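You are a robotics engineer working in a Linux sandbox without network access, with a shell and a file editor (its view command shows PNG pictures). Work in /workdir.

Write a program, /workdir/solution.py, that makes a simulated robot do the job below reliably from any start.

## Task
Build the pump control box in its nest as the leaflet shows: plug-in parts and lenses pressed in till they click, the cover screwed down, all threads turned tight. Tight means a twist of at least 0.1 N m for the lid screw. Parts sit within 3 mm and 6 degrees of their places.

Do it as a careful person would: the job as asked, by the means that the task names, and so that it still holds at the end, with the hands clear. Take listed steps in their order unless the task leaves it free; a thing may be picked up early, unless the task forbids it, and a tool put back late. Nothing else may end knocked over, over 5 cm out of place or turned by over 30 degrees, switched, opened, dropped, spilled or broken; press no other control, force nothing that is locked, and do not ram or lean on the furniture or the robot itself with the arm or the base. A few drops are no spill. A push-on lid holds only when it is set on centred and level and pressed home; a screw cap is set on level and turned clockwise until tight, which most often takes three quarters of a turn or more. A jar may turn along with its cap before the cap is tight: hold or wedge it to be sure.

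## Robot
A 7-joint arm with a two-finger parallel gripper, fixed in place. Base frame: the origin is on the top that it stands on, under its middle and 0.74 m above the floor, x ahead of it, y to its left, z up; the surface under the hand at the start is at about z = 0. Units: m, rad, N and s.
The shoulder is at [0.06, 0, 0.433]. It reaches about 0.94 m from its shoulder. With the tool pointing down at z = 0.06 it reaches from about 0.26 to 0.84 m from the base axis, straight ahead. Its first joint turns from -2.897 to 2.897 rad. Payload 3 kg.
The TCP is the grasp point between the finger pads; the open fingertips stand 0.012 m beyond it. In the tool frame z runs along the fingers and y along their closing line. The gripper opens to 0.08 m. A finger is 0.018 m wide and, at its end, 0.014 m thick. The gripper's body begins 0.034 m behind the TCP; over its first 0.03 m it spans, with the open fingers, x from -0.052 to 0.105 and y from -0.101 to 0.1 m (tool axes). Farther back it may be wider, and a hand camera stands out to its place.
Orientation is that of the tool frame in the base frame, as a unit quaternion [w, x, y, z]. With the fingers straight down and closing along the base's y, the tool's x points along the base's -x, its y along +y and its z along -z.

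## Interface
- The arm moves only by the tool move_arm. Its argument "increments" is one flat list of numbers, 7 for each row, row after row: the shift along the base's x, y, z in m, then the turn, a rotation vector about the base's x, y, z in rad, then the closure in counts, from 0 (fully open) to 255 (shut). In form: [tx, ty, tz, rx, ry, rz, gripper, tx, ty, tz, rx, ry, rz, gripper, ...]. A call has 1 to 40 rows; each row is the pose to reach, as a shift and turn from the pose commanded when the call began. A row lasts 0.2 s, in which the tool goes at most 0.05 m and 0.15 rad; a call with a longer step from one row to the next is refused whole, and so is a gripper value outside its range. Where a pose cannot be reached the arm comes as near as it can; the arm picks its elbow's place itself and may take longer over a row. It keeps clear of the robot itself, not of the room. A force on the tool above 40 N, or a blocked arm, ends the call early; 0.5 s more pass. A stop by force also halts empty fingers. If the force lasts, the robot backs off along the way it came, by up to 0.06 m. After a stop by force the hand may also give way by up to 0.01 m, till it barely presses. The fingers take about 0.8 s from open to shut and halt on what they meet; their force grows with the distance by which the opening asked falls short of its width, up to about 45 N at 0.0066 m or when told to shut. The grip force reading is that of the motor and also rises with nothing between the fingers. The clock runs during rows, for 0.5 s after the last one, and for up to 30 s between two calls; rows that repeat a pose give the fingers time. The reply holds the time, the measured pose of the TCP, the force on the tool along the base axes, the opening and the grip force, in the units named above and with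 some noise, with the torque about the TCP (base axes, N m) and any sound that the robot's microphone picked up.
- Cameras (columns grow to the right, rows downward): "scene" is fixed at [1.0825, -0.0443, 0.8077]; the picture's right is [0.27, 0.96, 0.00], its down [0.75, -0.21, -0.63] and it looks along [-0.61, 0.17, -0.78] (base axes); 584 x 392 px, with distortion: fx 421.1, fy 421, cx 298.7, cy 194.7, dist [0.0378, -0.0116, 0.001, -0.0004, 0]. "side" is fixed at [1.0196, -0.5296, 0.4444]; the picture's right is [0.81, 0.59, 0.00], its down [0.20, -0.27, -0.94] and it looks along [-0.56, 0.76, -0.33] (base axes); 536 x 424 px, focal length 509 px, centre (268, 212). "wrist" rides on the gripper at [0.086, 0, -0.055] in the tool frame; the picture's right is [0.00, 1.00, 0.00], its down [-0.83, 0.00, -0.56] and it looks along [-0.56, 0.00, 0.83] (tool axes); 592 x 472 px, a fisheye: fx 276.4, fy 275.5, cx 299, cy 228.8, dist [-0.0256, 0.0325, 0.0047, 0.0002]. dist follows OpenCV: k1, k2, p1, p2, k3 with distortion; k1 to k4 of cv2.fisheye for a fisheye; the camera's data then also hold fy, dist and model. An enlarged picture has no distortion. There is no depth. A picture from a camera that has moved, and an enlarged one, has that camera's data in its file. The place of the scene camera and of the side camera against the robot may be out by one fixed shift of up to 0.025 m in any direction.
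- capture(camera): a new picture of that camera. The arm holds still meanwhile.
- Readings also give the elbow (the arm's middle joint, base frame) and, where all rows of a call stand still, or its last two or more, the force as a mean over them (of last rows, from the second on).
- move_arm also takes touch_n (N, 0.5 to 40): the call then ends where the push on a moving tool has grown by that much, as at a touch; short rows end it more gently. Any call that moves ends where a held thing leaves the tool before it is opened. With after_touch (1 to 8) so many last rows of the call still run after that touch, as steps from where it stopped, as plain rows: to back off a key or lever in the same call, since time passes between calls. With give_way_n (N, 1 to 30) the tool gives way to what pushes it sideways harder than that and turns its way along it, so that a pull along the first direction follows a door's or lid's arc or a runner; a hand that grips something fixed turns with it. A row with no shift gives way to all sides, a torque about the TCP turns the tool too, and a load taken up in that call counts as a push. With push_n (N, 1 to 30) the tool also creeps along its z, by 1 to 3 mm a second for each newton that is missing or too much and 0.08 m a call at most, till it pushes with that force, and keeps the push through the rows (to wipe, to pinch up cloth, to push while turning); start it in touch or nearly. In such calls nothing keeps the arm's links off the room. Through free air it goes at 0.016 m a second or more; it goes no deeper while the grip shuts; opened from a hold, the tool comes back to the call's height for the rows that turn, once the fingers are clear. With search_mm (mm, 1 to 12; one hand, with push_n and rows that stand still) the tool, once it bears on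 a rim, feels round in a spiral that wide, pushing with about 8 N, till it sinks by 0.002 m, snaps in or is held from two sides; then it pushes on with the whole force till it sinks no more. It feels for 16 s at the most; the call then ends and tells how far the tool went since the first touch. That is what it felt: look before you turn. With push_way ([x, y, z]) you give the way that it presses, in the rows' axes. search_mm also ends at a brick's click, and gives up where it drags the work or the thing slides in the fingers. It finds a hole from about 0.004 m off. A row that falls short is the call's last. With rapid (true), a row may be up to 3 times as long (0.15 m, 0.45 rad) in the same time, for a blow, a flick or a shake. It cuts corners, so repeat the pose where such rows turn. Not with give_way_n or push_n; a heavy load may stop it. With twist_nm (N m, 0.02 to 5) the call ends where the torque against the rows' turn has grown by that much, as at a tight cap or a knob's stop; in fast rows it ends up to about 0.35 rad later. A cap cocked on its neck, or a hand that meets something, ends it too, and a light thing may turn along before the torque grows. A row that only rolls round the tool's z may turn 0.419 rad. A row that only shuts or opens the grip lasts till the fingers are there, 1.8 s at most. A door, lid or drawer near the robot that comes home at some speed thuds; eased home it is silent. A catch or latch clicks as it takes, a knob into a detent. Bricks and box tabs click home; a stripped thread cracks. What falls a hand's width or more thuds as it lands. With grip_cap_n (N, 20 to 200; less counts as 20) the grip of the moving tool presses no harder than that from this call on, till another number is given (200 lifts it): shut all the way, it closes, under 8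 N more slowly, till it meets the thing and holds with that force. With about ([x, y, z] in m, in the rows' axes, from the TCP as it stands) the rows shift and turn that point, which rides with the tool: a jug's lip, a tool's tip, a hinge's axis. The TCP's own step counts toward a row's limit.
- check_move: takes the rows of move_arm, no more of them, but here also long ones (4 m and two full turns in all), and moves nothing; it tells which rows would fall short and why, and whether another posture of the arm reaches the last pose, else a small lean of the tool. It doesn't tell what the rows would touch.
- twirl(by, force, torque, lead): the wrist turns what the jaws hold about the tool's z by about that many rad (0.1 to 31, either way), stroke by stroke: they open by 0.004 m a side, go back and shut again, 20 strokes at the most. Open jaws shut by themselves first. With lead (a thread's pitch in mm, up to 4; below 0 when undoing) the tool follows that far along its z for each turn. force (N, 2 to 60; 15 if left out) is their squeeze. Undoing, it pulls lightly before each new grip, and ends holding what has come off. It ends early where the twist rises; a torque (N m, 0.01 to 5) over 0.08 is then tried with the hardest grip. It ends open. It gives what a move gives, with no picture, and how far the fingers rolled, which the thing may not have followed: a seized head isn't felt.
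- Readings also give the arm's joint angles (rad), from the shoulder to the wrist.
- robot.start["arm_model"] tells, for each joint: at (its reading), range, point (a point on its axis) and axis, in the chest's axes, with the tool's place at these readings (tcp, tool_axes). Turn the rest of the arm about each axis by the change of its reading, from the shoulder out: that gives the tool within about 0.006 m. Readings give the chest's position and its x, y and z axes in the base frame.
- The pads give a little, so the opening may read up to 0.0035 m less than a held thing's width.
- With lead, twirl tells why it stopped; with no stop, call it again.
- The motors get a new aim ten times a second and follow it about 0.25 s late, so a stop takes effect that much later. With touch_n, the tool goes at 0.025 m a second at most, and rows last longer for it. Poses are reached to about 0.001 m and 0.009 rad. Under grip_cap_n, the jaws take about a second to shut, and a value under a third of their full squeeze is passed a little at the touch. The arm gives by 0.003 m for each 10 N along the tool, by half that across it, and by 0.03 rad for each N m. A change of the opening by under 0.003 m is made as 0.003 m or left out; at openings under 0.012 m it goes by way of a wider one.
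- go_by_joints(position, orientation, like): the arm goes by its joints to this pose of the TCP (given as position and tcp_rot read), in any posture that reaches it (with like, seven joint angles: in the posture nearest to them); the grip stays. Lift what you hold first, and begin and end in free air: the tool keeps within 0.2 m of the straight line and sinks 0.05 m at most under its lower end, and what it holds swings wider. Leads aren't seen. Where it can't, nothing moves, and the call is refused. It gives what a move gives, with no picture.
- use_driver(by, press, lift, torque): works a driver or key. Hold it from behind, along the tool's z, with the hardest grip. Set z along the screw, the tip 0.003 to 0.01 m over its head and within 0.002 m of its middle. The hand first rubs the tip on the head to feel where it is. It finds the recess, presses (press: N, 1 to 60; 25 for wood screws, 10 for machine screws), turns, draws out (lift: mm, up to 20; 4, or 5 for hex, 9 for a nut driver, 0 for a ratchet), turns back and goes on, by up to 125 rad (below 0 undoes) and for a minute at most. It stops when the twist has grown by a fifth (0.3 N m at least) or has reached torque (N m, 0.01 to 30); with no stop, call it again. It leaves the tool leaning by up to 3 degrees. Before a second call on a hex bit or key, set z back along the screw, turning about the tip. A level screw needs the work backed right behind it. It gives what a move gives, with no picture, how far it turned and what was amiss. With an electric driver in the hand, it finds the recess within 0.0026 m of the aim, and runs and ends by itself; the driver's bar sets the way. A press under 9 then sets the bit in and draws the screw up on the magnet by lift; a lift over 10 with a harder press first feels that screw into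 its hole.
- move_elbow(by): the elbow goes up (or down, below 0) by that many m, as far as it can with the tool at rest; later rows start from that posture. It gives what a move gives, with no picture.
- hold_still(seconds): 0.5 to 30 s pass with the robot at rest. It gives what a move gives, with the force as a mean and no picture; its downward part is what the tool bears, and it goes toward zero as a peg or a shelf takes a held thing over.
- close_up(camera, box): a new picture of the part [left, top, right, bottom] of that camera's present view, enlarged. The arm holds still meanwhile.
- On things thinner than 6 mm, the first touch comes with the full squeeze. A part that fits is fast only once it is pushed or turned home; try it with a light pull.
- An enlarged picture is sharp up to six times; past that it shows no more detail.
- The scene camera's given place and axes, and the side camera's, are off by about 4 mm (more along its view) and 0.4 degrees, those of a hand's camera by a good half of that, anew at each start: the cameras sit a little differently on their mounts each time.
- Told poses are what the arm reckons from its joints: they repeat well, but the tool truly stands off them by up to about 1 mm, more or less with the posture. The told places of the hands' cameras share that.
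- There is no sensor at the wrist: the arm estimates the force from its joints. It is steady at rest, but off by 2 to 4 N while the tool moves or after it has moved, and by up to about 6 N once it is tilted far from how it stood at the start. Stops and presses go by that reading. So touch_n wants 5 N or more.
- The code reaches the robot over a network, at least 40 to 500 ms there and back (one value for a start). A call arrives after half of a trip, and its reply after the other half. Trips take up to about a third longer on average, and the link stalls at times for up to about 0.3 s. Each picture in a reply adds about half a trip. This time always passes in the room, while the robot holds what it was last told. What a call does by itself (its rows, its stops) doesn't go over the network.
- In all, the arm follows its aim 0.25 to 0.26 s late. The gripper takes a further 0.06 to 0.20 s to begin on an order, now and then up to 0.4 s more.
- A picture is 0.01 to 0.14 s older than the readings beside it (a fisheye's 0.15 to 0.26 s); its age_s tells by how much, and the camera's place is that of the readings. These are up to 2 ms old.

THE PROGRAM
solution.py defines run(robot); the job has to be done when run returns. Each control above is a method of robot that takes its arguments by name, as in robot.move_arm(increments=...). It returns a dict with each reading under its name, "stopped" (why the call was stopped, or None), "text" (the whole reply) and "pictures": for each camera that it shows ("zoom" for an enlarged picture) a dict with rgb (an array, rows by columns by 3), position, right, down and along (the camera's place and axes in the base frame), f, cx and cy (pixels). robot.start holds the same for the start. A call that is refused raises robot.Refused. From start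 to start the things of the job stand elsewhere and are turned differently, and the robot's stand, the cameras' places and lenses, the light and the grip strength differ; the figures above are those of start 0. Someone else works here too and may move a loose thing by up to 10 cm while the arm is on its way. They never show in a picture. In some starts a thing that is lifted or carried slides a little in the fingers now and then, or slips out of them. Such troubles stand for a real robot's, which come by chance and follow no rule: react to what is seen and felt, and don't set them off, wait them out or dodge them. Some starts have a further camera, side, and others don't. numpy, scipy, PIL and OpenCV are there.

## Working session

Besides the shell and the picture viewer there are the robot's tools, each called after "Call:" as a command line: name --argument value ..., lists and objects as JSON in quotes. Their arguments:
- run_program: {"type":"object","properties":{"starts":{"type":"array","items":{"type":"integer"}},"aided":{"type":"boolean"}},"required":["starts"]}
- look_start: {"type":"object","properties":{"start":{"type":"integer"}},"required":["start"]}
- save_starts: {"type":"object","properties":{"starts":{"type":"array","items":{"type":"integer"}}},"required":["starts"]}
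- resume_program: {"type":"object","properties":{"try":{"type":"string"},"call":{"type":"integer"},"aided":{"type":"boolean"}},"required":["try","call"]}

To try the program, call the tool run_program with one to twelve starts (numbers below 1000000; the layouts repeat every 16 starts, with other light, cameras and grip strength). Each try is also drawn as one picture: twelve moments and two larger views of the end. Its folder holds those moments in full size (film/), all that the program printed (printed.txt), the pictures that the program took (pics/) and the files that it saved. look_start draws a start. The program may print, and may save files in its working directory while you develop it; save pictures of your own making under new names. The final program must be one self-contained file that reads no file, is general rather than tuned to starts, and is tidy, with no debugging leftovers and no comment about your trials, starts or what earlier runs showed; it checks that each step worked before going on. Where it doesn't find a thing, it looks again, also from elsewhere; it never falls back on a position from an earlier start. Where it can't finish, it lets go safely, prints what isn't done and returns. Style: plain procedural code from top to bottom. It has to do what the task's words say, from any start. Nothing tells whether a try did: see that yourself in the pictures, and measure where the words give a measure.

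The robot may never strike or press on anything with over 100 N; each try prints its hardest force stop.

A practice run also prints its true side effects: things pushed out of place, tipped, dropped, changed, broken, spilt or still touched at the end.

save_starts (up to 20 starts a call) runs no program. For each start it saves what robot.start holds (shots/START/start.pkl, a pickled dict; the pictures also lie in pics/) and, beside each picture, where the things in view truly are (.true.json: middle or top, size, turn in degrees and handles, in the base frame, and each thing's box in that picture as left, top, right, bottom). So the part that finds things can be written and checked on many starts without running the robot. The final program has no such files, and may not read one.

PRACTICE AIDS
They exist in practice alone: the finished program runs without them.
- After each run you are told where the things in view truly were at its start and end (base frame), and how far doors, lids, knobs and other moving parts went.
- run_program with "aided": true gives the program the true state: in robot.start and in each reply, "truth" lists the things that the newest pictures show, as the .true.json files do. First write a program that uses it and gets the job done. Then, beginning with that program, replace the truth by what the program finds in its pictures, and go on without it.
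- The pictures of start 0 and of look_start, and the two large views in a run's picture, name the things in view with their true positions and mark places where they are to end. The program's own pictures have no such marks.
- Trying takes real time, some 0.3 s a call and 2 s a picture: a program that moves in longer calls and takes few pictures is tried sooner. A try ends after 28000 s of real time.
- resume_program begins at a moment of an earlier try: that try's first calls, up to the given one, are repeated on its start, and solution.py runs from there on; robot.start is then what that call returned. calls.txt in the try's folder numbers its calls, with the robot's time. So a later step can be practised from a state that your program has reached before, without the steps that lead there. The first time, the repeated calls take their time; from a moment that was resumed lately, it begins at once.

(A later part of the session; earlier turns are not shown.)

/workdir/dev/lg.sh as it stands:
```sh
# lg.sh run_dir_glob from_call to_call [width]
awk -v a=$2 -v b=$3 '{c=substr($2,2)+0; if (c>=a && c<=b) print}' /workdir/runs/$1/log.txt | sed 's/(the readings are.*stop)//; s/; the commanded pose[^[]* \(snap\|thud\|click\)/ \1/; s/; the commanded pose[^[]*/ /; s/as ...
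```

Call:
run_program --starts '[72,73,74,75,76,77,78,79,81,82]' --aided true

```text
start 72: the program ran to its end; ended at 1358 s after 379 calls; force stops 0; side effects: none; picture: runs/041_start72/film.png
truly, at the start (base frame, m): cable grommet middle [0.293, -0.174, 0.009], turned -65.0 degrees; cable grommet middle [0.248, -0.069, 0.009], turned -49.0 degrees; cable grommet middle [0.255, 0.043, 0.009], turned -3.0 degrees; control board middle [0.364, 0.073, 0.014], turned -52.0 degrees; control box cover middle [0.261, 0.265, 0.029], turned -41.0 degrees; mains plug middle [0.507, -0.338, 0.013], turned -34.0 degrees; motor plug middle [0.551, -0.365, 0.013], turned -30.0 degrees; sensor plug middle [0.734, -0.363, 0.013], turned -23.0 degrees; fuse carrier middle [0.629, -0.459, 0.012], turned -88.0 degrees; fuse carrier middle [0.719, -0.414, 0.012], turned -9.0 degrees; motor relay middle [0.478, -0.292, 0.018], turned -43.0 degrees; program module middle [0.647, -0.302, 0.016], turned -25.0 degrees; plug-in capacitor middle [0.711, -0.204, 0.022], turned -32.0 degrees; green lamp lens middle [0.654, -0.23, 0.014], turned -45.0 degrees; red lamp lens middle [0.686, -0.261, 0.014], turned -45.0 degrees; lid screw middle [0.718, -0.293, 0.016], turned -45.0 degrees
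truly, at the end (base frame, m): cable grommet middle [0.293, -0.174, 0.009], turned -65.0 degrees; cable grommet middle [0.248, -0.069, 0.009], turned -49.0 degrees; cable grommet middle [0.255, 0.043, 0.009], turned -3.0 degrees; control board middle [0.364, 0.073, 0.014], turned -52.0 degrees; control box cover middle [0.506, -0.131, 0.061], turned -45.0 degrees; mains plug middle [0.507, -0.338, 0.013], turned -34.0 degrees; motor plug middle [0.551, -0.365, 0.013], turned -30.0 degrees; sensor plug middle [0.734, -0.363, 0.013], turned -23.0 degrees; fuse carrier middle [0.629, -0.459, 0.012], turned -88.0 degrees; fuse carrier middle [0.719, -0.414, 0.012], turned -9.0 degrees; motor relay middle [0.478, -0.292, 0.018], turned -43.0 degrees; program module middle [0.647, -0.302, 0.016], turned -25.0 degrees; plug-in capacitor middle [0.711, -0.204, 0.022], turned -32.0 degrees; green lamp lens middle [0.443, -0.131, 0.083], turned -87.0 degrees; red lamp lens middle [0.506, -0.191, 0.084], turned -56.0 degrees; lid screw middle [0.418, -0.093, 0.078], turned 121.0 degrees
real 3151 c101 screw: it has left the fingers | c122 screw: the fingers have not found it | c142 screw: the fingers have not found it | c177 screw: the fingers have not found it | GAVE UP screw | c301 screw: dropped | GAVE UP screw | c362 green lens: it has left the fingers | GAVE UP green lens | c376 red lens: dropped | GAVE UP red lens | c379 The box is built.

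start 73: the program ran to its end; ended at 1312 s after 468 calls; force stops 1, the hardest at 41 N; side effects: none; picture: runs/041_start73/film.png
truly, at the start (base frame, m): cable grommet middle [0.268, 0.185, 0.009], turned -31.0 degrees; cable grommet middle [0.327, 0.115, 0.009], turned -20.0 degrees; cable grommet middle [0.213, 0.103, 0.009], turned -8.0 degrees; control board middle [0.201, 0.287, 0.014], turned -12.0 degrees; control box cover middle [-0.012, 0.269, 0.029], turned 7.0 degrees; mains plug middle [0.647, 0.182, 0.013], turned -17.0 degrees; motor plug middle [0.586, 0.055, 0.013], turned -30.0 degrees; sensor plug middle [0.74, 0.264, 0.013], turned -3.0 degrees; fuse carrier middle [0.721, 0.134, 0.012], turned -24.0 degrees; fuse carrier middle [0.845, 0.185, 0.012], turned 18.0 degrees; motor relay middle [0.622, 0.231, 0.018], turned 7.0 degrees; program module middle [0.742, 0.232, 0.016], turned 1.0 degrees; plug-in capacitor middle [0.789, 0.357, 0.022], turned 6.0 degrees; green lamp lens middle [0.625, 0.3, 0.014], turned 0.0 degrees; red lamp lens middle [0.67, 0.3, 0.014], turned 0.0 degrees; lid screw middle [0.715, 0.3, 0.016], turned 0.0 degrees
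truly, at the end (base frame, m): cable grommet middle [0.268, 0.185, 0.009], turned -31.0 degrees; cable grommet middle [0.327, 0.115, 0.009], turned -20.0 degrees; cable grommet middle [0.213, 0.103, 0.009], turned -8.0 degrees; control board middle [0.201, 0.287, 0.014], turned -12.0 degrees; control box cover middle [0.451, 0.265, 0.061], turned 0.0 degrees; mains plug middle [0.647, 0.182, 0.013], turned -17.0 degrees; motor plug middle [0.586, 0.055, 0.013], turned -30.0 degrees; sensor plug middle [0.74, 0.264, 0.013], turned -3.0 degrees; fuse carrier middle [0.721, 0.134, 0.012], turned -24.0 degrees; fuse carrier middle [0.845, 0.185, 0.012], turned 18.0 degrees; motor relay middle [0.622, 0.231, 0.018], turned 7.0 degrees; program module middle [0.742, 0.232, 0.016], turned 1.0 degrees; plug-in capacitor middle [0.789, 0.357, 0.022], turned 6.0 degrees; green lamp lens middle [0.425, 0.217, 0.078], turned 10.0 degrees; red lamp lens middle [0.477, 0.217, 0.078], turned 177.0 degrees; lid screw middle [0.536, 0.265, 0.07], turned -75.0 degrees
real 2842 c62 cover: the hand has met something hard | c127 screw: dropped | c150 screw: the fingers have not found it | c171 screw: the fingers have not found it | c244 screw: dropped | GAVE UP screw | c360 green lens: dropped | c406 red lens: dropped | c468 The box is built.

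start 74: the program ran to its end; ended at 1202 s after 386 calls; force stops 0; side effects: none; picture: runs/041_start74/film.png
truly, at the start (base frame, m): cable grommet middle [0.337, 0.103, 0.009], turned 12.0 degrees; cable grommet middle [0.208, 0.143, 0.009], turned -31.0 degrees; cable grommet middle [0.194, 0.09, 0.009], turned 24.0 degrees; control board middle [0.212, 0.276, 0.014], turned 8.0 degrees; control box cover middle [-0.038, 0.345, 0.029], turned 11.0 degrees; mains plug middle [0.517, 0.142, 0.013], turned 12.0 degrees; motor plug middle [0.584, 0.067, 0.013], turned 26.0 degrees; sensor plug middle [0.636, 0.12, 0.013], turned 31.0 degrees; fuse carrier middle [0.739, 0.101, 0.012], turned -38.0 degrees; fuse carrier middle [0.87, 0.184, 0.012], turned -24.0 degrees; motor relay middle [0.61, 0.234, 0.018], turned -26.0 degrees; program module middle [0.684, 0.149, 0.016], turned 19.0 degrees; plug-in capacitor middle [0.793, 0.352, 0.022], turned -8.0 degrees; green lamp lens middle [0.625, 0.3, 0.014], turned 0.0 degrees; red lamp lens middle [0.67, 0.3, 0.014], turned 0.0 degrees; lid screw middle [0.715, 0.3, 0.016], turned 0.0 degrees
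truly, at the end (base frame, m): cable grommet middle [0.337, 0.103, 0.009], turned 12.0 degrees; cable grommet middle [0.208, 0.143, 0.009], turned -31.0 degrees; cable grommet middle [0.194, 0.09, 0.009], turned 24.0 degrees; control board middle [0.212, 0.276, 0.014], turned 8.0 degrees; control box cover middle [0.45, 0.266, 0.061], turned 0.0 degrees; mains plug middle [0.517, 0.142, 0.013], turned 12.0 degrees; motor plug middle [0.584, 0.067, 0.013], turned 26.0 degrees; sensor plug middle [0.636, 0.12, 0.013], turned 31.0 degrees; fuse carrier middle [0.739, 0.101, 0.012], turned -38.0 degrees; fuse carrier middle [0.87, 0.184, 0.012], turned -24.0 degrees; motor relay middle [0.61, 0.234, 0.018], turned -25.0 degrees; program module middle [0.684, 0.149, 0.016], turned 19.0 degrees; plug-in capacitor middle [0.793, 0.352, 0.022], turned -8.0 degrees; green lamp lens middle [0.623, 0.299, 0.016], turned 155.0 degrees; red lamp lens middle [0.581, 0.232, 0.009], turned -175.0 degrees; lid screw middle [0.725, 0.276, 0.004], turned -129.0 degrees
real 3165 c104 screw: it has left the fingers | GAVE UP screw | c220 screw: dropped | c243 screw: the fingers have not found it | c265 screw: the fingers have not found it | c320 screw: the fingers have not found it | c356 screw: the fingers have not found it | GAVE UP screw | c369 green lens: dropped | GAVE UP green lens | c383 red lens: dropped | GAVE UP red lens | c386 The box is built.

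start 75: the program ran to its end; ended at 1614 s after 570 calls; force stops 1, the hardest at 82 N; side effects: none; picture: runs/041_start75/film.png
truly, at the start (base frame, m): cable grommet middle [0.281, 0.125, 0.009], turned -25.0 degrees; cable grommet middle [0.237, 0.062, 0.009], turned -19.0 degrees; cable grommet middle [0.18, 0.093, 0.009], turned -25.0 degrees; control board middle [0.222, 0.303, 0.014], turned -1.0 degrees; control box cover middle [-0.008, 0.364, 0.029], turned 18.0 degrees; mains plug middle [0.606, 0.155, 0.013], turned -20.0 degrees; motor plug middle [0.636, 0.258, 0.013], turned 20.0 degrees; sensor plug middle [0.712, 0.139, 0.013], turned -22.0 degrees; fuse carrier middle [0.72, 0.232, 0.012], turned 20.0 degrees; fuse carrier middle [0.804, 0.193, 0.012], turned -23.0 degrees; motor relay middle [0.569, 0.114, 0.018], turned -22.0 degrees; program module middle [0.671, 0.178, 0.016], turned -15.0 degrees; plug-in capacitor middle [0.729, 0.346, 0.022], turned 35.0 degrees; green lamp lens middle [0.625, 0.3, 0.014], turned 0.0 degrees; red lamp lens middle [0.67, 0.3, 0.014], turned 0.0 degrees; lid screw middle [0.715, 0.3, 0.016], turned 0.0 degrees
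truly, at the end (base frame, m): cable grommet middle [0.281, 0.125, 0.009], turned -25.0 degrees; cable grommet middle [0.237, 0.062, 0.009], turned -19.0 degrees; cable grommet middle [0.18, 0.093, 0.009], turned -25.0 degrees; control board middle [0.222, 0.303, 0.014], turned -1.0 degrees; control box cover middle [0.45, 0.264, 0.061], turned 0.0 degrees; mains plug middle [0.606, 0.155, 0.013], turned -20.0 degrees; motor plug middle [0.636, 0.258, 0.013], turned 21.0 degrees; sensor plug middle [0.712, 0.139, 0.013], turned -22.0 degrees; fuse carrier middle [0.72, 0.232, 0.012], turned 20.0 degrees; fuse carrier middle [0.804, 0.193, 0.012], turned -23.0 degrees; motor relay middle [0.569, 0.114, 0.018], turned -22.0 degrees; program module middle [0.671, 0.178, 0.016], turned -15.0 degrees; plug-in capacitor middle [0.729, 0.346, 0.022], turned 35.0 degrees; green lamp lens middle [0.743, 0.549, 0.008], turned 129.0 degrees; red lamp lens middle [0.48, 0.024, 0.01], turned -105.0 degrees; lid screw middle [0.364, 0.265, 0.07], turned 53.0 degrees
real 3033 c107 screw: it has left the fingers | c155 screw: it has left the fingers | GAVE UP screw | c270 green lens: dropped | GAVE UP green lens | c405 red lens: dropped | c458 red lens: the hand has met something hard | GAVE UP red lens | c570 The box is built.

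start 76: the program ran to its end; ended at 1305 s after 407 calls; force stops 0; side effects: none; picture: runs/041_start76/film.png
truly, at the start (base frame, m): cable grommet middle [0.351, 0.127, 0.009], turned -4.0 degrees; cable grommet middle [0.234, 0.156, 0.009], turned 20.0 degrees; cable grommet middle [0.274, 0.081, 0.009], turned 10.0 degrees; control board middle [0.212, 0.284, 0.014], turned -9.0 degrees; control box cover middle [-0.009, 0.318, 0.029], turned 12.0 degrees; mains plug middle [0.565, 0.071, 0.013], turned 17.0 degrees; motor plug middle [0.616, 0.056, 0.013], turned 0.0 degrees; sensor plug middle [0.709, 0.215, 0.013], turned -27.0 degrees; fuse carrier middle [0.714, 0.068, 0.012], turned -19.0 degrees; fuse carrier middle [0.864, 0.174, 0.012], turned -7.0 degrees; motor relay middle [0.626, 0.144, 0.018], turned 31.0 degrees; program module middle [0.613, 0.235, 0.016], turned -15.0 degrees; plug-in capacitor middle [0.757, 0.12, 0.022], turned -24.0 degrees; green lamp lens middle [0.625, 0.3, 0.014], turned 0.0 degrees; red lamp lens middle [0.671, 0.3, 0.014], turned 1.0 degrees; lid screw middle [0.715, 0.3, 0.016], turned 0.0 degrees
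truly, at the end (base frame, m): cable grommet middle [0.351, 0.127, 0.009], turned -4.0 degrees; cable grommet middle [0.234, 0.156, 0.009], turned 20.0 degrees; cable grommet middle [0.274, 0.081, 0.009], turned 10.0 degrees; control board middle [0.212, 0.284, 0.014], turned -9.0 degrees; control box cover middle [0.45, 0.265, 0.061], turned 0.0 degrees; mains plug middle [0.565, 0.071, 0.013], turned 17.0 degrees; motor plug middle [0.616, 0.056, 0.013], turned 0.0 degrees; sensor plug middle [0.709, 0.215, 0.013], turned -27.0 degrees; fuse carrier middle [0.714, 0.068, 0.012], turned -19.0 degrees; fuse carrier middle [0.864, 0.174, 0.012], turned -7.0 degrees; motor relay middle [0.626, 0.144, 0.018], turned 31.0 degrees; program module middle [0.613, 0.235, 0.016], turned -15.0 degrees; plug-in capacitor middle [0.757, 0.12, 0.022], turned -24.0 degrees; green lamp lens middle [0.483, 0.069, 0.01], turned 67.0 degrees; red lamp lens middle [0.69, 0.08, 0.009], turned -33.0 degrees; lid screw middle [0.593, 0.275, 0.012], turned 0.0 degrees
real 3072 c129 screw: it has left the fingers | GAVE UP screw | c223 screw: dropped | GAVE UP screw | c337 green lens: dropped | GAVE UP green lens | c404 red lens: dropped | GAVE UP red lens | c407 The box is built.

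start 77: the program ran to its end; ended at 875 s after 278 calls; force stops 0; side effects: none; picture: runs/041_start77/film.png
truly, at the start (base frame, m): cable grommet middle [0.291, 0.109, 0.009], turned 29.0 degrees; cable grommet middle [0.336, 0.127, 0.009], turned -12.0 degrees; cable grommet middle [0.204, 0.1, 0.009], turned 41.0 degrees; control board middle [0.203, 0.305, 0.014], turned -2.0 degrees; control box cover middle [-0.039, 0.303, 0.029], turned 26.0 degrees; mains plug middle [0.537, 0.075, 0.013], turned -1.0 degrees; motor plug middle [0.596, 0.091, 0.013], turned -14.0 degrees; sensor plug middle [0.671, 0.263, 0.013], turned 32.0 degrees; fuse carrier middle [0.701, 0.052, 0.012], turned 26.0 degrees; fuse carrier middle [0.878, 0.187, 0.012], turned 8.0 degrees; motor relay middle [0.606, 0.355, 0.018], turned 13.0 degrees; program module middle [0.73, 0.352, 0.016], turned 17.0 degrees; plug-in capacitor middle [0.776, 0.148, 0.022], turned 0.0 degrees; green lamp lens middle [0.625, 0.3, 0.014], turned 0.0 degrees; red lamp lens middle [0.67, 0.3, 0.014], turned 0.0 degrees; lid screw middle [0.715, 0.3, 0.016], turned 0.0 degrees
truly, at the end (base frame, m): cable grommet middle [0.291, 0.109, 0.009], turned 29.0 degrees; cable grommet middle [0.336, 0.127, 0.009], turned -12.0 degrees; cable grommet middle [0.204, 0.1, 0.009], turned 41.0 degrees; control board middle [0.203, 0.305, 0.014], turned -2.0 degrees; control box cover middle [0.45, 0.265, 0.061], turned 0.0 degrees; mains plug middle [0.537, 0.075, 0.013], turned -1.0 degrees; motor plug middle [0.596, 0.091, 0.013], turned -14.0 degrees; sensor plug middle [0.671, 0.263, 0.013], turned 32.0 degrees; fuse carrier middle [0.701, 0.052, 0.012], turned 26.0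 degrees; fuse carrier middle [0.878, 0.187, 0.012], turned 8.0 degrees; motor relay middle [0.606, 0.355, 0.018], turned 13.0 degrees; program module middle [0.73, 0.352, 0.016], turned 17.0 degrees; plug-in capacitor middle [0.776, 0.148, 0.022], turned 0.0 degrees; green lamp lens middle [0.43, 0.237, 0.083], turned -77.0 degrees; red lamp lens middle [0.517, 0.235, 0.084], turned 7.0 degrees; lid screw middle [0.385, 0.309, 0.086], turned 105.0 degrees
real 3166 c135 screw: dropped | c156 screw: the fingers have not found it | c177 screw: the fingers have not found it | c230 screw: the fingers have not found it | GAVE UP screw | c247 screw: it has left the fingers | GAVE UP screw | c261 green lens: dropped | GAVE UP green lens | c275 red lens: dropped | GAVE UP red lens | c278 The box is built.

start 78: the program ran to its end; ended at 263 s after 136 calls; force stops 21, the hardest at 87 N; side effects: cb cover is still touched; picture: runs/041_start78/film.png
truly, at the start (base frame, m): cable grommet middle [0.24, -0.146, 0.009], turned -32.0 degrees; cable grommet middle [0.217, 0.048, 0.009], turned -56.0 degrees; cable grommet middle [0.357, 0.094, 0.009], turned -13.0 degrees; control board middle [0.245, 0.14, 0.014], turned -43.0 degrees; control box cover middle [0.137, 0.33, 0.029], turned -60.0 degrees; mains plug middle [0.489, -0.251, 0.013], turned -34.0 degrees; motor plug middle [0.554, -0.179, 0.013], turned -54.0 degrees; sensor plug middle [0.481, -0.311, 0.013], turned -55.0 degrees; fuse carrier middle [0.664, -0.3, 0.012], turned -76.0 degrees; fuse carrier middle [0.711, -0.419, 0.012], turned -35.0 degrees; motor relay middle [0.377, -0.211, 0.018], turned -65.0 degrees; program module middle [0.539, -0.215, 0.016], turned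 -20.0 degrees; plug-in capacitor middle [0.535, -0.343, 0.022], turned -42.0 degrees; green lamp lens middle [0.583, -0.159, 0.014], turned -45.0 degrees; red lamp lens middle [0.615, -0.191, 0.014], turned -45.0 degrees; lid screw middle [0.647, -0.222, 0.016], turned -45.0 degrees
truly, at the end (base frame, m): cable grommet middle [0.24, -0.146, 0.009], turned -32.0 degrees; cable grommet middle [0.217, 0.048, 0.009], turned -56.0 degrees; cable grommet middle [0.357, 0.094, 0.009], turned -13.0 degrees; control board middle [0.245, 0.14, 0.014], turned -43.0 degrees; control box cover middle [0.143, 0.325, 0.175], turned -60.0 degrees; mains plug middle [0.489, -0.251, 0.013], turned -34.0 degrees; motor plug middle [0.554, -0.179, 0.013], turned -54.0 degrees; sensor plug middle [0.481, -0.311, 0.013], turned -55.0 degrees; fuse carrier middle [0.664, -0.3, 0.012], turned -76.0 degrees; fuse carrier middle [0.711, -0.419, 0.012], turned -35.0 degrees; motor relay middle [0.377, -0.211, 0.018], turned -65.0 degrees; program module middle [0.539, -0.215, 0.016], turned -20.0 degrees; plug-in capacitor middle [0.535, -0.343, 0.022], turned -42.0 degrees; green lamp lens middle [0.583, -0.159, 0.014], turned -45.0 degrees; red lamp lens middle [0.615, -0.191, 0.014], turned -45.0 degrees; lid screw middle [0.647, -0.222, 0.016], turned -45.0 degrees
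real 256 cover: the hand has met something hard | c112 cover: the hand has met something hard | c115 cover: the hand has met something hard | c118 cover: the hand has met something hard | c121 cover: the hand has met something hard | c124 cover: the hand has met something hard | c127 cover: the hand has met something hard | c130 cover: the hand has met something hard | c133 cover: the hand has met something hard | GAVE UP cover | c133 Stopped: the cover cannot be built in. Not built in: cover, screw, scr

start 79: the program ran to its end; ended at 1336 s after 460 calls; force stops 0; side effects: none; picture: runs/041_start79/film.png
truly, at the start (base frame, m): cable grommet middle [0.281, -0.086, 0.009], turned -33.0 degrees; cable grommet middle [0.23, -0.057, 0.009], turned -58.0 degrees; cable grommet middle [0.227, 0.022, 0.009], turned -45.0 degrees; control board middle [0.338, 0.077, 0.014], turned -36.0 degrees; control box cover middle [0.23, 0.266, 0.029], turned -50.0 degrees; mains plug middle [0.404, -0.299, 0.013], turned -48.0 degrees; motor plug middle [0.451, -0.371, 0.013], turned -50.0 degrees; sensor plug middle [0.637, -0.36, 0.013], turned -52.0 degrees; fuse carrier middle [0.667, -0.504, 0.012], turned -72.0 degrees; fuse carrier middle [0.607, -0.462, 0.012], turned -40.0 degrees; motor relay middle [0.606, -0.272, 0.018], turned -43.0 degrees; program module middle [0.768, -0.24, 0.016], turned -9.0 degrees; plug-in capacitor middle [0.714, -0.367, 0.022], turned -41.0 degrees; green lamp lens middle [0.654, -0.23, 0.014], turned -45.0 degrees; red lamp lens middle [0.686, -0.261, 0.014], turned -45.0 degrees; lid screw middle [0.718, -0.293, 0.016], turned -45.0 degrees
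truly, at the end (base frame, m): cable grommet middle [0.281, -0.086, 0.009], turned -33.0 degrees; cable grommet middle [0.23, -0.057, 0.009], turned -58.0 degrees; cable grommet middle [0.227, 0.022, 0.009], turned -45.0 degrees; control board middle [0.294, 0.13, 0.014], turned -37.0 degrees; control box cover middle [0.506, -0.13, 0.061], turned -45.0 degrees; mains plug middle [0.404, -0.299, 0.013], turned -48.0 degrees; motor plug middle [0.451, -0.371, 0.013], turned -50.0 degrees; sensor plug middle [0.637, -0.36, 0.013], turned -52.0 degrees; fuse carrier middle [0.667, -0.504, 0.012], turned -72.0 degrees; fuse carrier middle [0.607, -0.462, 0.012], turned -40.0 degrees; motor relay middle [0.606, -0.272, 0.018], turned -43.0 degrees; program module middle [0.768, -0.24, 0.016], turned -9.0 degrees; plug-in capacitor middle [0.714, -0.367, 0.022], turned -41.0 degrees; green lamp lens middle [0.653, -0.183, 0.009], turned -13.0 degrees; red lamp lens middle [0.557, -0.206, 0.083], turned 67.0 degrees; lid screw middle [0.567, -0.191, 0.07], turned 57.0 degrees
real 3116 c105 screw: dropped | c126 screw: the fingers have not found it | c175 screw: it has left the fingers | c390 screw: it is not in its seat | GAVE UP screw | c443 green lens: dropped | GAVE UP green lens | c457 red lens: dropped | GAVE UP red lens | c460 The box is built.

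start 81: the program ran to its end; ended at 1352 s after 385 calls; force stops 0; side effects: none; picture: runs/041_start81/film.png
truly, at the start (base frame, m): cable grommet middle [0.322, -0.048, 0.009], turned -58.0 degrees; cable grommet middle [0.276, -0.046, 0.009], turned -36.0 degrees; cable grommet middle [0.291, 0.029, 0.009], turned -1.0 degrees; control board middle [0.383, 0.078, 0.014], turned -39.0 degrees; control box cover middle [0.245, 0.285, 0.029], turned -37.0 degrees; mains plug middle [0.609, -0.278, 0.013], turned -3.0 degrees; motor plug middle [0.448, -0.346, 0.013], turned -39.0 degrees; sensor plug middle [0.597, -0.476, 0.013], turned -50.0 degrees; fuse carrier middle [0.561, -0.493, 0.012], turned -86.0 degrees; fuse carrier middle [0.709, -0.451, 0.012], turned -59.0 degrees; motor relay middle [0.438, -0.283, 0.018], turned -38.0 degrees; program module middle [0.5, -0.336, 0.016], turned -25.0 degrees; plug-in capacitor middle [0.732, -0.244, 0.022], turned -75.0 degrees; green lamp lens middle [0.654, -0.23, 0.014], turned -45.0 degrees; red lamp lens middle [0.686, -0.261, 0.014], turned -45.0 degrees; lid screw middle [0.718, -0.293, 0.016], turned -45.0 degrees
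truly, at the end (base frame, m): cable grommet middle [0.319, -0.047, 0.009], turned -65.0 degrees; cable grommet middle [0.276, -0.046, 0.009], turned -36.0 degrees; cable grommet middle [0.291, 0.029, 0.009], turned -1.0 degrees; control board middle [0.383, 0.078, 0.014], turned -39.0 degrees; control box cover middle [0.506, -0.13, 0.061], turned -45.0 degrees; mains plug middle [0.609, -0.278, 0.013], turned -3.0 degrees; motor plug middle [0.448, -0.346, 0.013], turned -39.0 degrees; sensor plug middle [0.597, -0.476, 0.013], turned -50.0 degrees; fuse carrier middle [0.561, -0.493, 0.012], turned -86.0 degrees; fuse carrier middle [0.709, -0.451, 0.012], turned -59.0 degrees; motor relay middle [0.438, -0.283, 0.018], turned -38.0 degrees; program module middle [0.5, -0.336, 0.016], turned -25.0 degrees; plug-in capacitor middle [0.732, -0.244, 0.022], turned -75.0 degrees; green lamp lens middle [0.299, -0.267, 0.009], turned -137.0 degrees; red lamp lens middle [0.465, -0.191, 0.083], turned 1.0 degrees; lid screw middle [0.451, -0.055, 0.078], turned -37.0 degrees
real 3114 c104 screw: it has left the fingers | c125 screw: the fingers have not found it | GAVE UP screw | c223 screw: dropped | GAVE UP screw | c340 green lens: it has left the fingers | GAVE UP green lens | c382 red lens: dropped | GAVE UP red lens | c385 The box is built.

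start 82: the program ran to its end; ended at 1210 s after 399 calls; force stops 0; side effects: none; picture: runs/041_start82/film.png
truly, at the start (base frame, m): cable grommet middle [0.401, 0.135, 0.009], turned -35.0 degrees; cable grommet middle [0.255, 0.172, 0.009], turned 11.0 degrees; cable grommet middle [0.191, 0.127, 0.009], turned -12.0 degrees; control board middle [0.232, 0.275, 0.014], turned 0.0 degrees; control box cover middle [0.008, 0.404, 0.029], turned 12.0 degrees; mains plug middle [0.611, 0.164, 0.013], turned -24.0 degrees; motor plug middle [0.668, 0.192, 0.013], turned 26.0 degrees; sensor plug middle [0.628, 0.05, 0.013], turned -16.0 degrees; fuse carrier middle [0.684, 0.123, 0.012], turned 16.0 degrees; fuse carrier middle [0.844, 0.099, 0.012], turned 18.0 degrees; motor relay middle [0.607, 0.252, 0.018], turned -11.0 degrees; program module middle [0.614, 0.124, 0.016], turned 9.0 degrees; plug-in capacitor middle [0.76, 0.23, 0.022], turned -16.0 degrees; green lamp lens middle [0.625, 0.3, 0.014], turned 0.0 degrees; red lamp lens middle [0.67, 0.3, 0.014], turned 0.0 degrees; lid screw middle [0.715, 0.3, 0.016], turned 0.0 degrees
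truly, at the end (base frame, m): cable grommet middle [0.401, 0.135, 0.009], turned -35.0 degrees; cable grommet middle [0.255, 0.172, 0.009], turned 11.0 degrees; cable grommet middle [0.191, 0.127, 0.009], turned -12.0 degrees; control board middle [0.232, 0.275, 0.014], turned 0.0 degrees; control box cover middle [0.45, 0.265, 0.061], turned 0.0 degrees; mains plug middle [0.611, 0.164, 0.013], turned -24.0 degrees; motor plug middle [0.668, 0.192, 0.013], turned 26.0 degrees; sensor plug middle [0.628, 0.05, 0.013], turned -16.0 degrees; fuse carrier middle [0.684, 0.123, 0.012], turned 16.0 degrees; fuse carrier middle [0.844, 0.099, 0.012], turned 18.0 degrees; motor relay middle [0.607, 0.252, 0.018], turned -11.0 degrees; program module middle [0.614, 0.124, 0.016], turned 9.0 degrees; plug-in capacitor middle [0.76, 0.23, 0.022], turned -16.0 degrees; green lamp lens middle [0.503, 0.089, 0.01], turned -26.0 degrees; red lamp lens middle [0.583, 0.262, 0.01], turned -159.0 degrees; lid screw middle [0.612, 0.346, 0.004], turned 172.0 degrees
real 3100 c100 screw: dropped | c138 screw: stopped in row 9: the held thing left the tool; the commanded p | GAVE UP screw | c247 screw: dropped | GAVE UP screw | c382 green lens: dropped | GAVE UP green lens | c396 red lens: dropped | GAVE UP red lens | c399 The box is built.
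```

```bash
cd /workdir; sh dev/lg.sh 041_start78 55 95 200; grep -E "^c(6[0-9]|7[0-9]) " runs/041_start78/trace.txt | grep -v "q \[\]" | cut -c1-200; sh dev/lg.sh 040_start62 0 2000 200 | grep -A8 "==== cover"
```

```text
c59 fit calibrate base v7 0.84/0.93 [0. 0. 0. 0. 0. 0.]
c59 fit calibrate base v7 0.61/0.93 [-0. -0. -0. 0. 0. 0.]
c59 calibrate 7 base [433.8 -59.7 0.1 -45.1] eye [0.3 1.5 5.6] [0.12, 0.13, 0.02] mounts [ 85.9 0.5 -55.1 86.1 -0.7 -55.1 84.9 0.3 -55.5] 
c59 JOB B
c59 ==== cover real 151
c59 grip cover at [136.6 331. 0. -59.6] yaw 120 pitch 20 side 0 w 37 d 13 open 49 P0>0 
c63 grip cover at [138.2 329.3 0. -59.6] yaw 120 pitch 20 side 0 w 37 d 13 open 49 P0>0 
c67 take gap 36.6 
c72 check_grip v71 kept 0.56 slid 0.79 [-0.5 0.2 -1.9] [-0. -0.3 0. ]
c72 fit line_up base v71 0.00/0.00 [0. 0. 0. 0. 0. 0.]
c75 >> row 6: LIMIT at 40 N [433. -58.4 89. ] gap 37.0 [-0.1 1.1 -2.7]
c75 PRINT cover: the hand has met something hard
c79 >> row 3: LIMIT at 48 N [137.7 331.6 107.3] gap 36.6 [-0.9 1. -1.7]
c79 PRINT cover: the hand has met something hard
c82 >> row 3: LIMIT at 53 N [137.1 332.7 105.2] gap 36.6 [-1. 1.9 -1.8]
c82 PRINT cover: the hand has met something hard
c85 >> row 2: LIMIT at 40 N [137.6 330.7 105.7] gap 37.0 [-1.5 1.7 -2.5]
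c85 PRINT cover: the hand has met something hard
c88 >> row 2: LIMIT at 61 N [137.9 330. 106.1] gap 37.0 [-2.2 1.3 -2. ]
c88 PRINT cover: the hand has met something hard
c91 >> row 3: LIMIT at 78 N [137.2 334.2 104.4] gap 37.0 [-1.4 1.1 -1.1]
c91 PRINT cover: the hand has met something hard
c94 >> row 3: LIMIT at 48 N [137.7 332.7 105.8] gap 37.0 [-0.7 1.1 -1. ]
c94 PRINT cover: the hand has met something hard
c60 124.5 travel/move [257.9 219.7 114.4] roll 0.06 lean [-11.8  -6.8] gap 48.8 F [-0.5 -1.2 -0.6] q [1.64, 0.35, -0.64, 2.92, -0.1, 0.06, 0.22] 
c61 127.7 travel/move [126.  348.5 107.8] roll 0.72 lean [-17.3 -10.1] gap 48.8 F [-0.5  0.9 -1.2] q [1.68, 0.38, -0.22, 2.62, -0.29, 0.45, -0.36] 
c62 128.8 capture/steady [126.  348.5 107.8] roll 0.72 lean [-17.4 -10. ] gap 48.8 F [-0.5  0.9 -1.2] q [1.68, 0.38, -0.22, 2.62, -0.29, 0.45, -0.36] 
c64 130.2 take/move [128.1 346.9 107.6] roll 0.72 lean [-17.4 -10. ] gap 48.8 F [-2.5  0.4  0.4] q [1.68, 0.38, -0.23, 2.62, -0.29, 0.44, -0.37] 
c65 134.8 take/move [137.5 331.1  56.6] roll 0.76 lean [-17.3 -10.1] gap 48.8 F [-0.4  0.3  1.6] q [1.68, 0.55, -0.25, 2.61, -0.29, 0.29, -0.37] 
c66 136.3 take/set_fingers [137.4 331.   56.6] roll 0.76 lean [-17.3 -10.1] gap 37.0 F [-0.3  0.3  0.4] q [1.68, 0.55, -0.25, 2.61, -0.29, 0.29, -0.37] 
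c67 138.1 take/move [127.9 346.8 107.9] roll 0.72 lean [-17.3 -10.1] gap 36.6 F [ 0.5  1.  -3.1] q [1.69, 0.38, -0.24, 2.63, -0.28, 0.44, -0.37] 
c68 143.5 travel/move [389.2  43.4 142.8] roll 2.17 lean [-14.9 -13. ] gap 36.6 F [-0.4  1.9 -3. ] q [1.35, 0.61, -1.21, 2.79, -1.33, -0.27, -0.7] 
c69 145.5 travel/move [432.4 -58.5 143.6] roll 2.51 lean [-14. -14.] gap 36.6 F [-0.4  1.1 -2.2] q [0.96, 0.7, -1.15, 2.74, -1.08, -0.44, -1.26] 
c70 147.1 travel/raise_elbow [432.3 -58.2 143.5] roll 2.51 lean [-13.9 -14. ] gap 36.6 F [ 0.1  1.4 -2.5] q [0.81, 0.49, -0.9, 2.86, -0.44, -0.31, -1.9] out of reach, approached as far as the arm can:
c71 148.1 capture/steady [432.3 -58.1 143.5] roll 2.51 lean [-13.9 -14. ] gap 36.6 F [ 0.1  1.4 -2.5] q [0.81, 0.49, -0.9, 2.86, -0.44, -0.31, -1.9] 
c73 150.2 settle/move [433.4 -58.6 103.5] roll 2.51 lean [-13.9 -14.3] gap 36.6 F [-1.1  0.8 -2.5] q [0.69, 0.66, -0.75, 2.8, -0.39, -0.44, -1.87] 
c74 152.5 feel_in/press [433.2 -58.4  89. ] roll 2.51 lean [-14.4 -14.5] gap 37.0 F [-0.9  0.8 -0.4] q [0.68, 0.73, -0.72, 2.78, -0.37, -0.48, -1.85] 
c75 154.2 feel_in/press [433.  -58.4  89. ] roll 2.51 lean [-14.4 -14.5] gap 37.0 F [-0.1  1.1 -2.7] q [0.68, 0.73, -0.72, 2.78, -0.37, -0.48, -1.85] 
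c76 161.7 travel/move [159.5 312.5 159.9] roll 0.85 lean [-17.6 -10.4] gap 36.6 F [ 0.1  0.2 -1.8] q [2.62, 0.39, -1.11, 2.76, 0.29, 0.52, -0.9] 
c77 163.7 travel/move [138.2 331.2 110.5] roll 0.76 lean [-18.2 -10.3] gap 36.6 F [-2.7  2.5  0.8] q [2.25, 0.48, -0.68, 2.67, 0.28, 0.44, -0.8] 
c78 165.1 travel/raise_elbow [138.5 330.5 110.2] roll 0.76 lean [-17.8 -10.5] gap 36.6 F [-0.7  2.8 -1.6] q [1.82, 0.37, -0.38, 2.67, -0.2, 0.42, -0.46] out of reach, approached as far as the arm can:
c79 166.2 set_aside/move [137.7 331.6 107.3] roll 0.76 lean [-18.3 -10.8] gap 36.6 F [-0.9  1.  -1.7] q [1.82, 0.38, -0.37, 2.66, -0.2, 0.42, -0.45] 
c453 ==== cover real 1416
c453 grip cover at [137.8 329.5 0. -59.5] yaw 121 pitch 20 side 0 w 37 d 13 open 49 P0>0 
c457 grip cover at [138.4 329. 0. -59.4] yaw 121 pitch 20 side 0 w 37 d 13 open 49 P0>0 
c461 take gap 36.7 
c466 check_grip v465 kept 0.52 slid 0.76 [ 0.5 0.8 -1.5] [0. 0.2 0. ]
c466 fit line_up base v465 0.00/0.00 [ 0. -0. 0. 0. 0. -0.]
c472 press 6 [433.9 -59.7 89.1] F [ 1.6 -0.6 0.2] 
c473 bear 14 1 [433.8 -59.4 89.1] F [ 1.9 -2.2 13.9]
c474 feel_in True proud 1.7 
```

View /workdir/runs/041_start78/film.png

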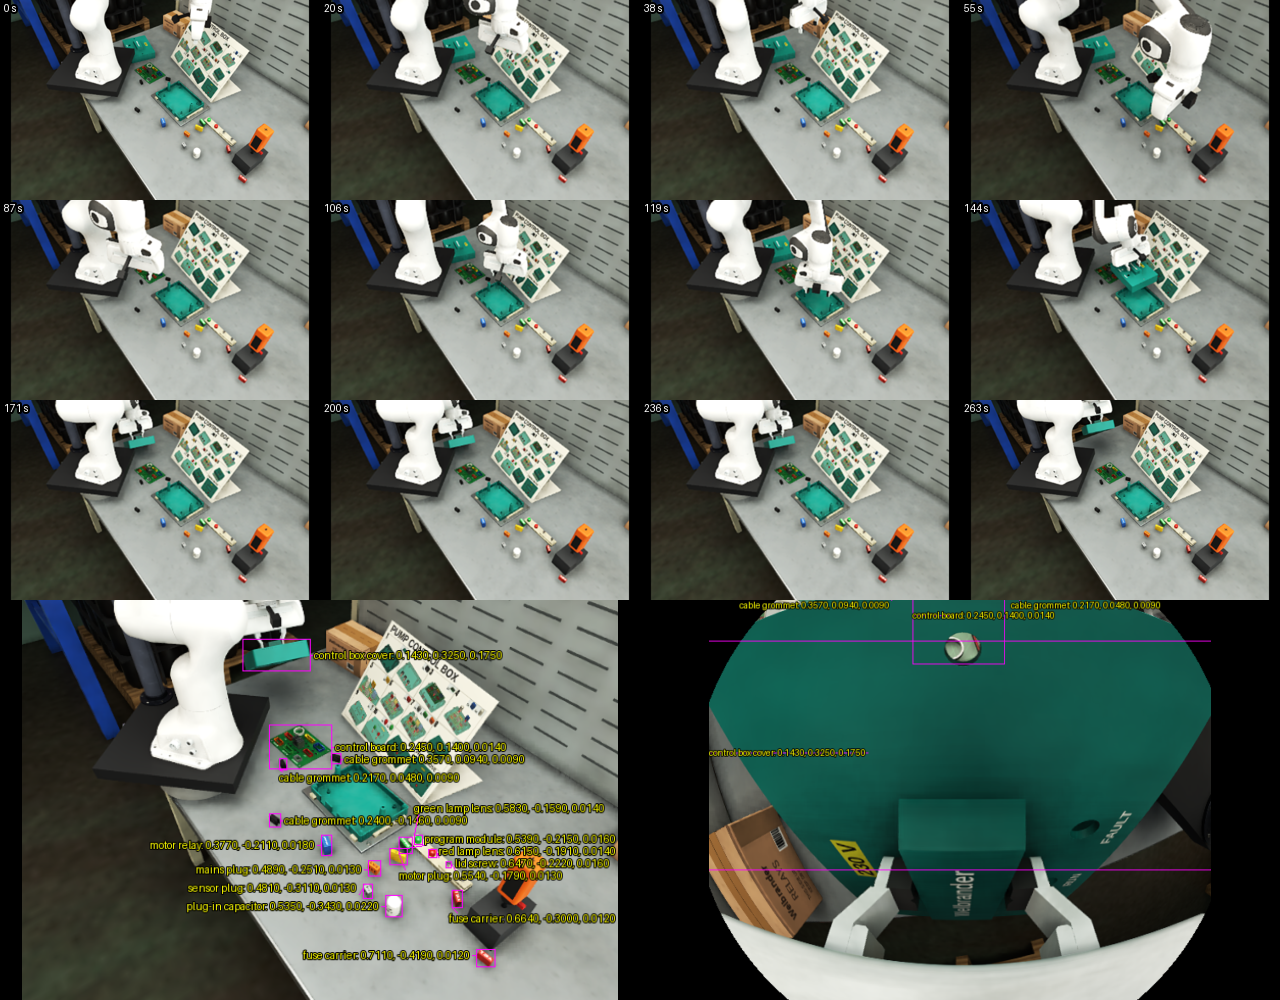

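```bash
cd /workdir && grep -h "left the tool" runs/0{1[6-9],2[0-9],3[0-8],40}_*/printed.txt runs/0{1[6-9],2[0-9],3[0-8],40}_*/log.txt 2>/dev/null | grep PRINT | sed 's/.*PRINT //; s/:.*//' | sort | uniq -c | sort -rn | tr '\n' ';'; echo; sh dev/lg.sh 041_start75 440 462 170; for s in 72 73 74; do echo "--- $s"; sh dev/lg.sh 041_start$s 90 360 150 | grep -E "DROP|make_out|grip screw|grip none|PRINT|take|row" | sed 's/ \[[0-9, ]*\] at/ at/' | head -24; done
```

```text
      4 board;      3 relay;      3 grommet;      3 fuse;      3 capacitor;      1 screw;      1 motor plug;      1 cover;
c441 press 6 [478.6 217.7 96.1] F [3.7 0.5 4.4] 
c442 >> row 9: it sank and bears again, or is held from two sides [473.8 216.8 94.5] gap 15.8 [1.8 1. 2.1]
c442 press 9 [473.8 216.8 94.5] F [1.8 1. 2.1] 
c447 bear 32 5 [475.5 218.5 88.1] F [ 1.3 1.4 32.4]
c450 feel_in True proud 1.7 
c454 see_in_seat v453 0.66 [-0.7 -0.6 1.8 -0. 0. 0. ] 
c458 >> row 8: LIMIT at 82 N [478.9 218.2 108. ] gap 0.2 [1.2 1.7 5.5]
c458 PRINT red lens: the hand has met something hard
--- 72
c90 grip screw at [ 718.3 -294. 4. -44.6] yaw -60 pitch 0 side 0 w 11 d 4 open 23 P0>0 
c94 take gap 9.2 
c95 DROP screw seat [445. -71. 125.]
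c101 PRINT screw: it has left the fingers
c116 make_out screw at [445. -70. 0.] [439.6 -74.3 77.7] P1 tilt 0 0.55/0.99 true [[440.0, -74.0, 78.0]] (44s)
c116 grip screw at [429.1 -80. 76.3 -43.6] yaw -63 pitch -10 side 7 w 24 d 5 open 32 final False short 0 P1>1 (3.4s)
c119 grip screw at [429.1 -80. 76.3 -43.6] yaw -63 pitch -10 side 7 w 24 d 5 open 32 final False short 0 P1>1 (3.4s)
c122 PRINT screw: the fingers have not found it
c136 make_out screw at [440. -74. 0.] [431.6 -80.6 77.5] P1 tilt 0 0.51/0.97 true [[431.0, -80.0, 78.0]] (25s)
c136 grip screw at [421. -86.1 76.1 -44.4] yaw 116 pitch 10 side -7 w 24 d 5 open 32 final False short 0 P1>1 (3.1s)
c139 grip screw at [421. -86.1 76.1 -44.4] yaw 116 pitch 10 side -7 w 24 d 5 open 32 final False short 0 P1>1 (2.9s)
c142 PRINT screw: the fingers have not found it
c157 make_out screw at [432. -81. 0.] NONE true [[424.0, -86.0, 78.0]] (25s)
c171 make_out screw at [ 506. -132. 0.] [423.3 -87.3 75.8] P1 tilt 0 0.45/0.66 true [[424.0, -86.0, 78.0]] (33s)
c171 grip screw at [412.8 -92.9 74.4 -49.4] yaw -91 pitch 3 side 6 w 24 d 5 open 43 askew True final False short 0 P1>1 (6.4s)
c174 grip screw at [412.8 -92.9 74.4 -49.4] yaw -91 pitch 3 side 6 w 24 d 5 open 43 askew True final False short 0 P1>1 (6.5s)
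c177 PRINT screw: the fingers have not found it
c191 make_out screw at [423. -87. 0.] NONE true [[418.0, -93.0, 78.0]] (37s)
c205 make_out screw at [ 506. -132. 0.] NONE true [[418.0, -93.0, 78.0]] (37s)
c218 make_out screw at [378. -5. 0.] NONE true [[418.0, -93.0, 78.0]] (46s)
c231 make_out screw at [ 379. -259. 0.] NONE true [[418.0, -93.0, 78.0]] (37s)
c235 make_out screw at [ 251. -132. 0.] NONE true [[418.0, -93.0, 78.0]] (0s)
c249 make_out screw at [633. -4. 0.] NONE true [[418.0, -93.0, 78.0]] (16s)
c262 make_out screw at [505. 123. 0.] NONE true [[418.0, -93.0, 78.0]] (14s)
--- 73
c116 grip screw at [716.4 297.9 4. -0.3] yaw 150 pitch 0 side 0 w 11 d 4 open 23 P0>0 
c119 grip screw at [714.7 299.5 4. -0.4] yaw 150 pitch 0 side 0 w 11 d 4 open 23 P0>0 
c123 take gap 9.5 
c124 DROP screw travel [533. 282. 108.]
c127 PRINT screw: dropped
c143 make_out screw at [489. 277. 0.] [536.6 272.9 77.4] P1 tilt 0 0.59/0.95 true [[536.0, 273.0, 78.0]] (46s)
c143 grip screw at [538.2 284.7 75.9 -6.3] yaw -23 pitch 8 side -7 w 24 d 5 open 35 askew True final False short 0 P1>1 (8.8s)
c147 grip screw at [538.2 284.7 75.9 -6.3] yaw -23 pitch 8 side -7 w 24 d 5 open 35 askew True final False short 0 P1>1 (8.1s)
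c150 PRINT screw: the fingers have not found it
c165 make_out screw at [537. 273. 0.] [535.3 284.8 78.1] P1 tilt 0 0.59/0.99 true [[536.0, 285.0, 78.0]] (42s)
c165 grip screw at [541. 295.3 76.6 -24.6] yaw 152 pitch -0 side 7 w 24 d 5 open 32 final False short 0 P1>1 (1.8s)
c168 grip screw at [541. 295.3 76.6 -24.6] yaw 152 pitch -0 side 7 w 24 d 5 open 32 final False short 0 P1>1 (1.8s)
c171 PRINT screw: the fingers have not found it
c187 make_out screw at [535. 285. 0.] [540.3 293.5 78.4] P1 tilt 0 0.60/0.99 true [[540.0, 294.0, 78.0]] (42s)
c187 grip screw at [546.3 303.7 76.9 -30.4] yaw -32 pitch 10 side -7 w 24 d 5 open 32 final False short 0 P1>1 (1.6s)
c191 grip screw at [546.3 303.7 76.9 -30.4] yaw -32 pitch 10 side -7 w 24 d 5 open 32 final False short 0 P1>1 (1.6s)
c195 take gap 22.7 (3.8s)
c199 >> row 7: TOUCH [518.6 71. 17.1] gap 22.7 [ 0.4 0.7 -0.2]
c215 make_out screw at [519. 69. 0.] [517.3 68.9 4.4] P1 tilt 0 0.64/1.00 true [[518.0, 69.0, 4.0]] (36s)
c215 grip screw at [505.6 66.9 3. -42.9] yaw 10 pitch 28 side 0 w 11 d 6 open 23 final True short 8 P1>0 (2.2s)
c218 grip screw at [505.6 66.9 3. -42.9] yaw 10 pitch 28 side 0 w 11 d 6 open 23 final True short 8 P1>0 (2.3s)
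c222 take gap 9.4 (4.7s)
c232 grip screw at [761.4 297.7 4. -0.3] yaw -150 pitch 0 side 0 w 11 d 4 open 23 P0>0 
c236 grip screw at [759.8 299.8 4. -0.5] yaw -151 pitch 0 side 0 w 11 d 4 open 23 P0>0 
--- 74
c90 grip screw at [718.7 299.4 4. -0. ] yaw -15 pitch 0 side 0 w 11 d 4 open 23 P0>0 
c93 grip screw at [716.1 299.8 4. 0.6] yaw -14 pitch 0 side 0 w 11 d 4 open 23 P0>0 
c97 take gap 9.5 
c98 DROP screw seat [368. 266. 125.]
c104 PRINT screw: it has left the fingers
c119 make_out screw at [365. 265. 0.] [305. 277.5 4.4] P1 tilt 0 0.46/0.92 true [[305.0, 276.0, 4.0]] (47s)
c119 grip none (12.0s)
c140 make_out screw at [305. 297. 0.] NONE true [[305.0, 287.0, 4.0]] (46s)
c153 make_out screw at [271. 265. -0.] NONE true [[305.0, 287.0, 4.0]] (44s)
c167 make_out screw at [451. 265. -0.] NONE true [[305.0, 287.0, 4.0]] (30s)
c180 make_out screw at [271. 445. -0.] NONE true [[305.0, 287.0, 4.0]] (21s)
c195 make_out screw at [451. 445. -0.] NONE true [[305.0, 287.0, 4.0]] (21s)
c208 make_out screw at [ 91. 265. -0.] NONE true [[305.0, 287.0, 4.0]] (42s)
c208 PRINT GAVE UP screw not found
c210 grip screw at [763.7 299.4 4. -0. ] yaw -0 pitch 0 side 0 w 11 d 4 open 23 P0>0 
c213 grip screw at [761.1 299.9 4. -0.2] yaw -0 pitch 0 side 0 w 11 d 4 open 23 P0>0 
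c217 take gap 9.5 (2.8s)
c217 DROP screw lift [762. 300. 71.]
c220 PRINT screw: dropped
c237 make_out screw at [761. 300. 0.] [786.9 271.3 12. ] P2 tilt 0 0.67/1.00 true [[305.0, 287.0, 4.0]] (28s)
c237 grip screw at [786.9 271.3 24. 132.2] yaw 2 pitch -20 side -0 w 11 d 4 open 23 final False short 0 P2>2 (1.6s)
c240 grip screw at [786.9 271.3 24. 132.2] yaw 2 pitch -20 side -0 w 11 d 4 open 23 final False short 0 P2>2 (1.6s)
c243 PRINT screw: the fingers have not found it
c259 make_out screw at [787. 271. 0.] [780. 271.4 12. ] P2 tilt 0 0.61/1.00 true [[305.0, 287.0, 4.0]] (41s)
```

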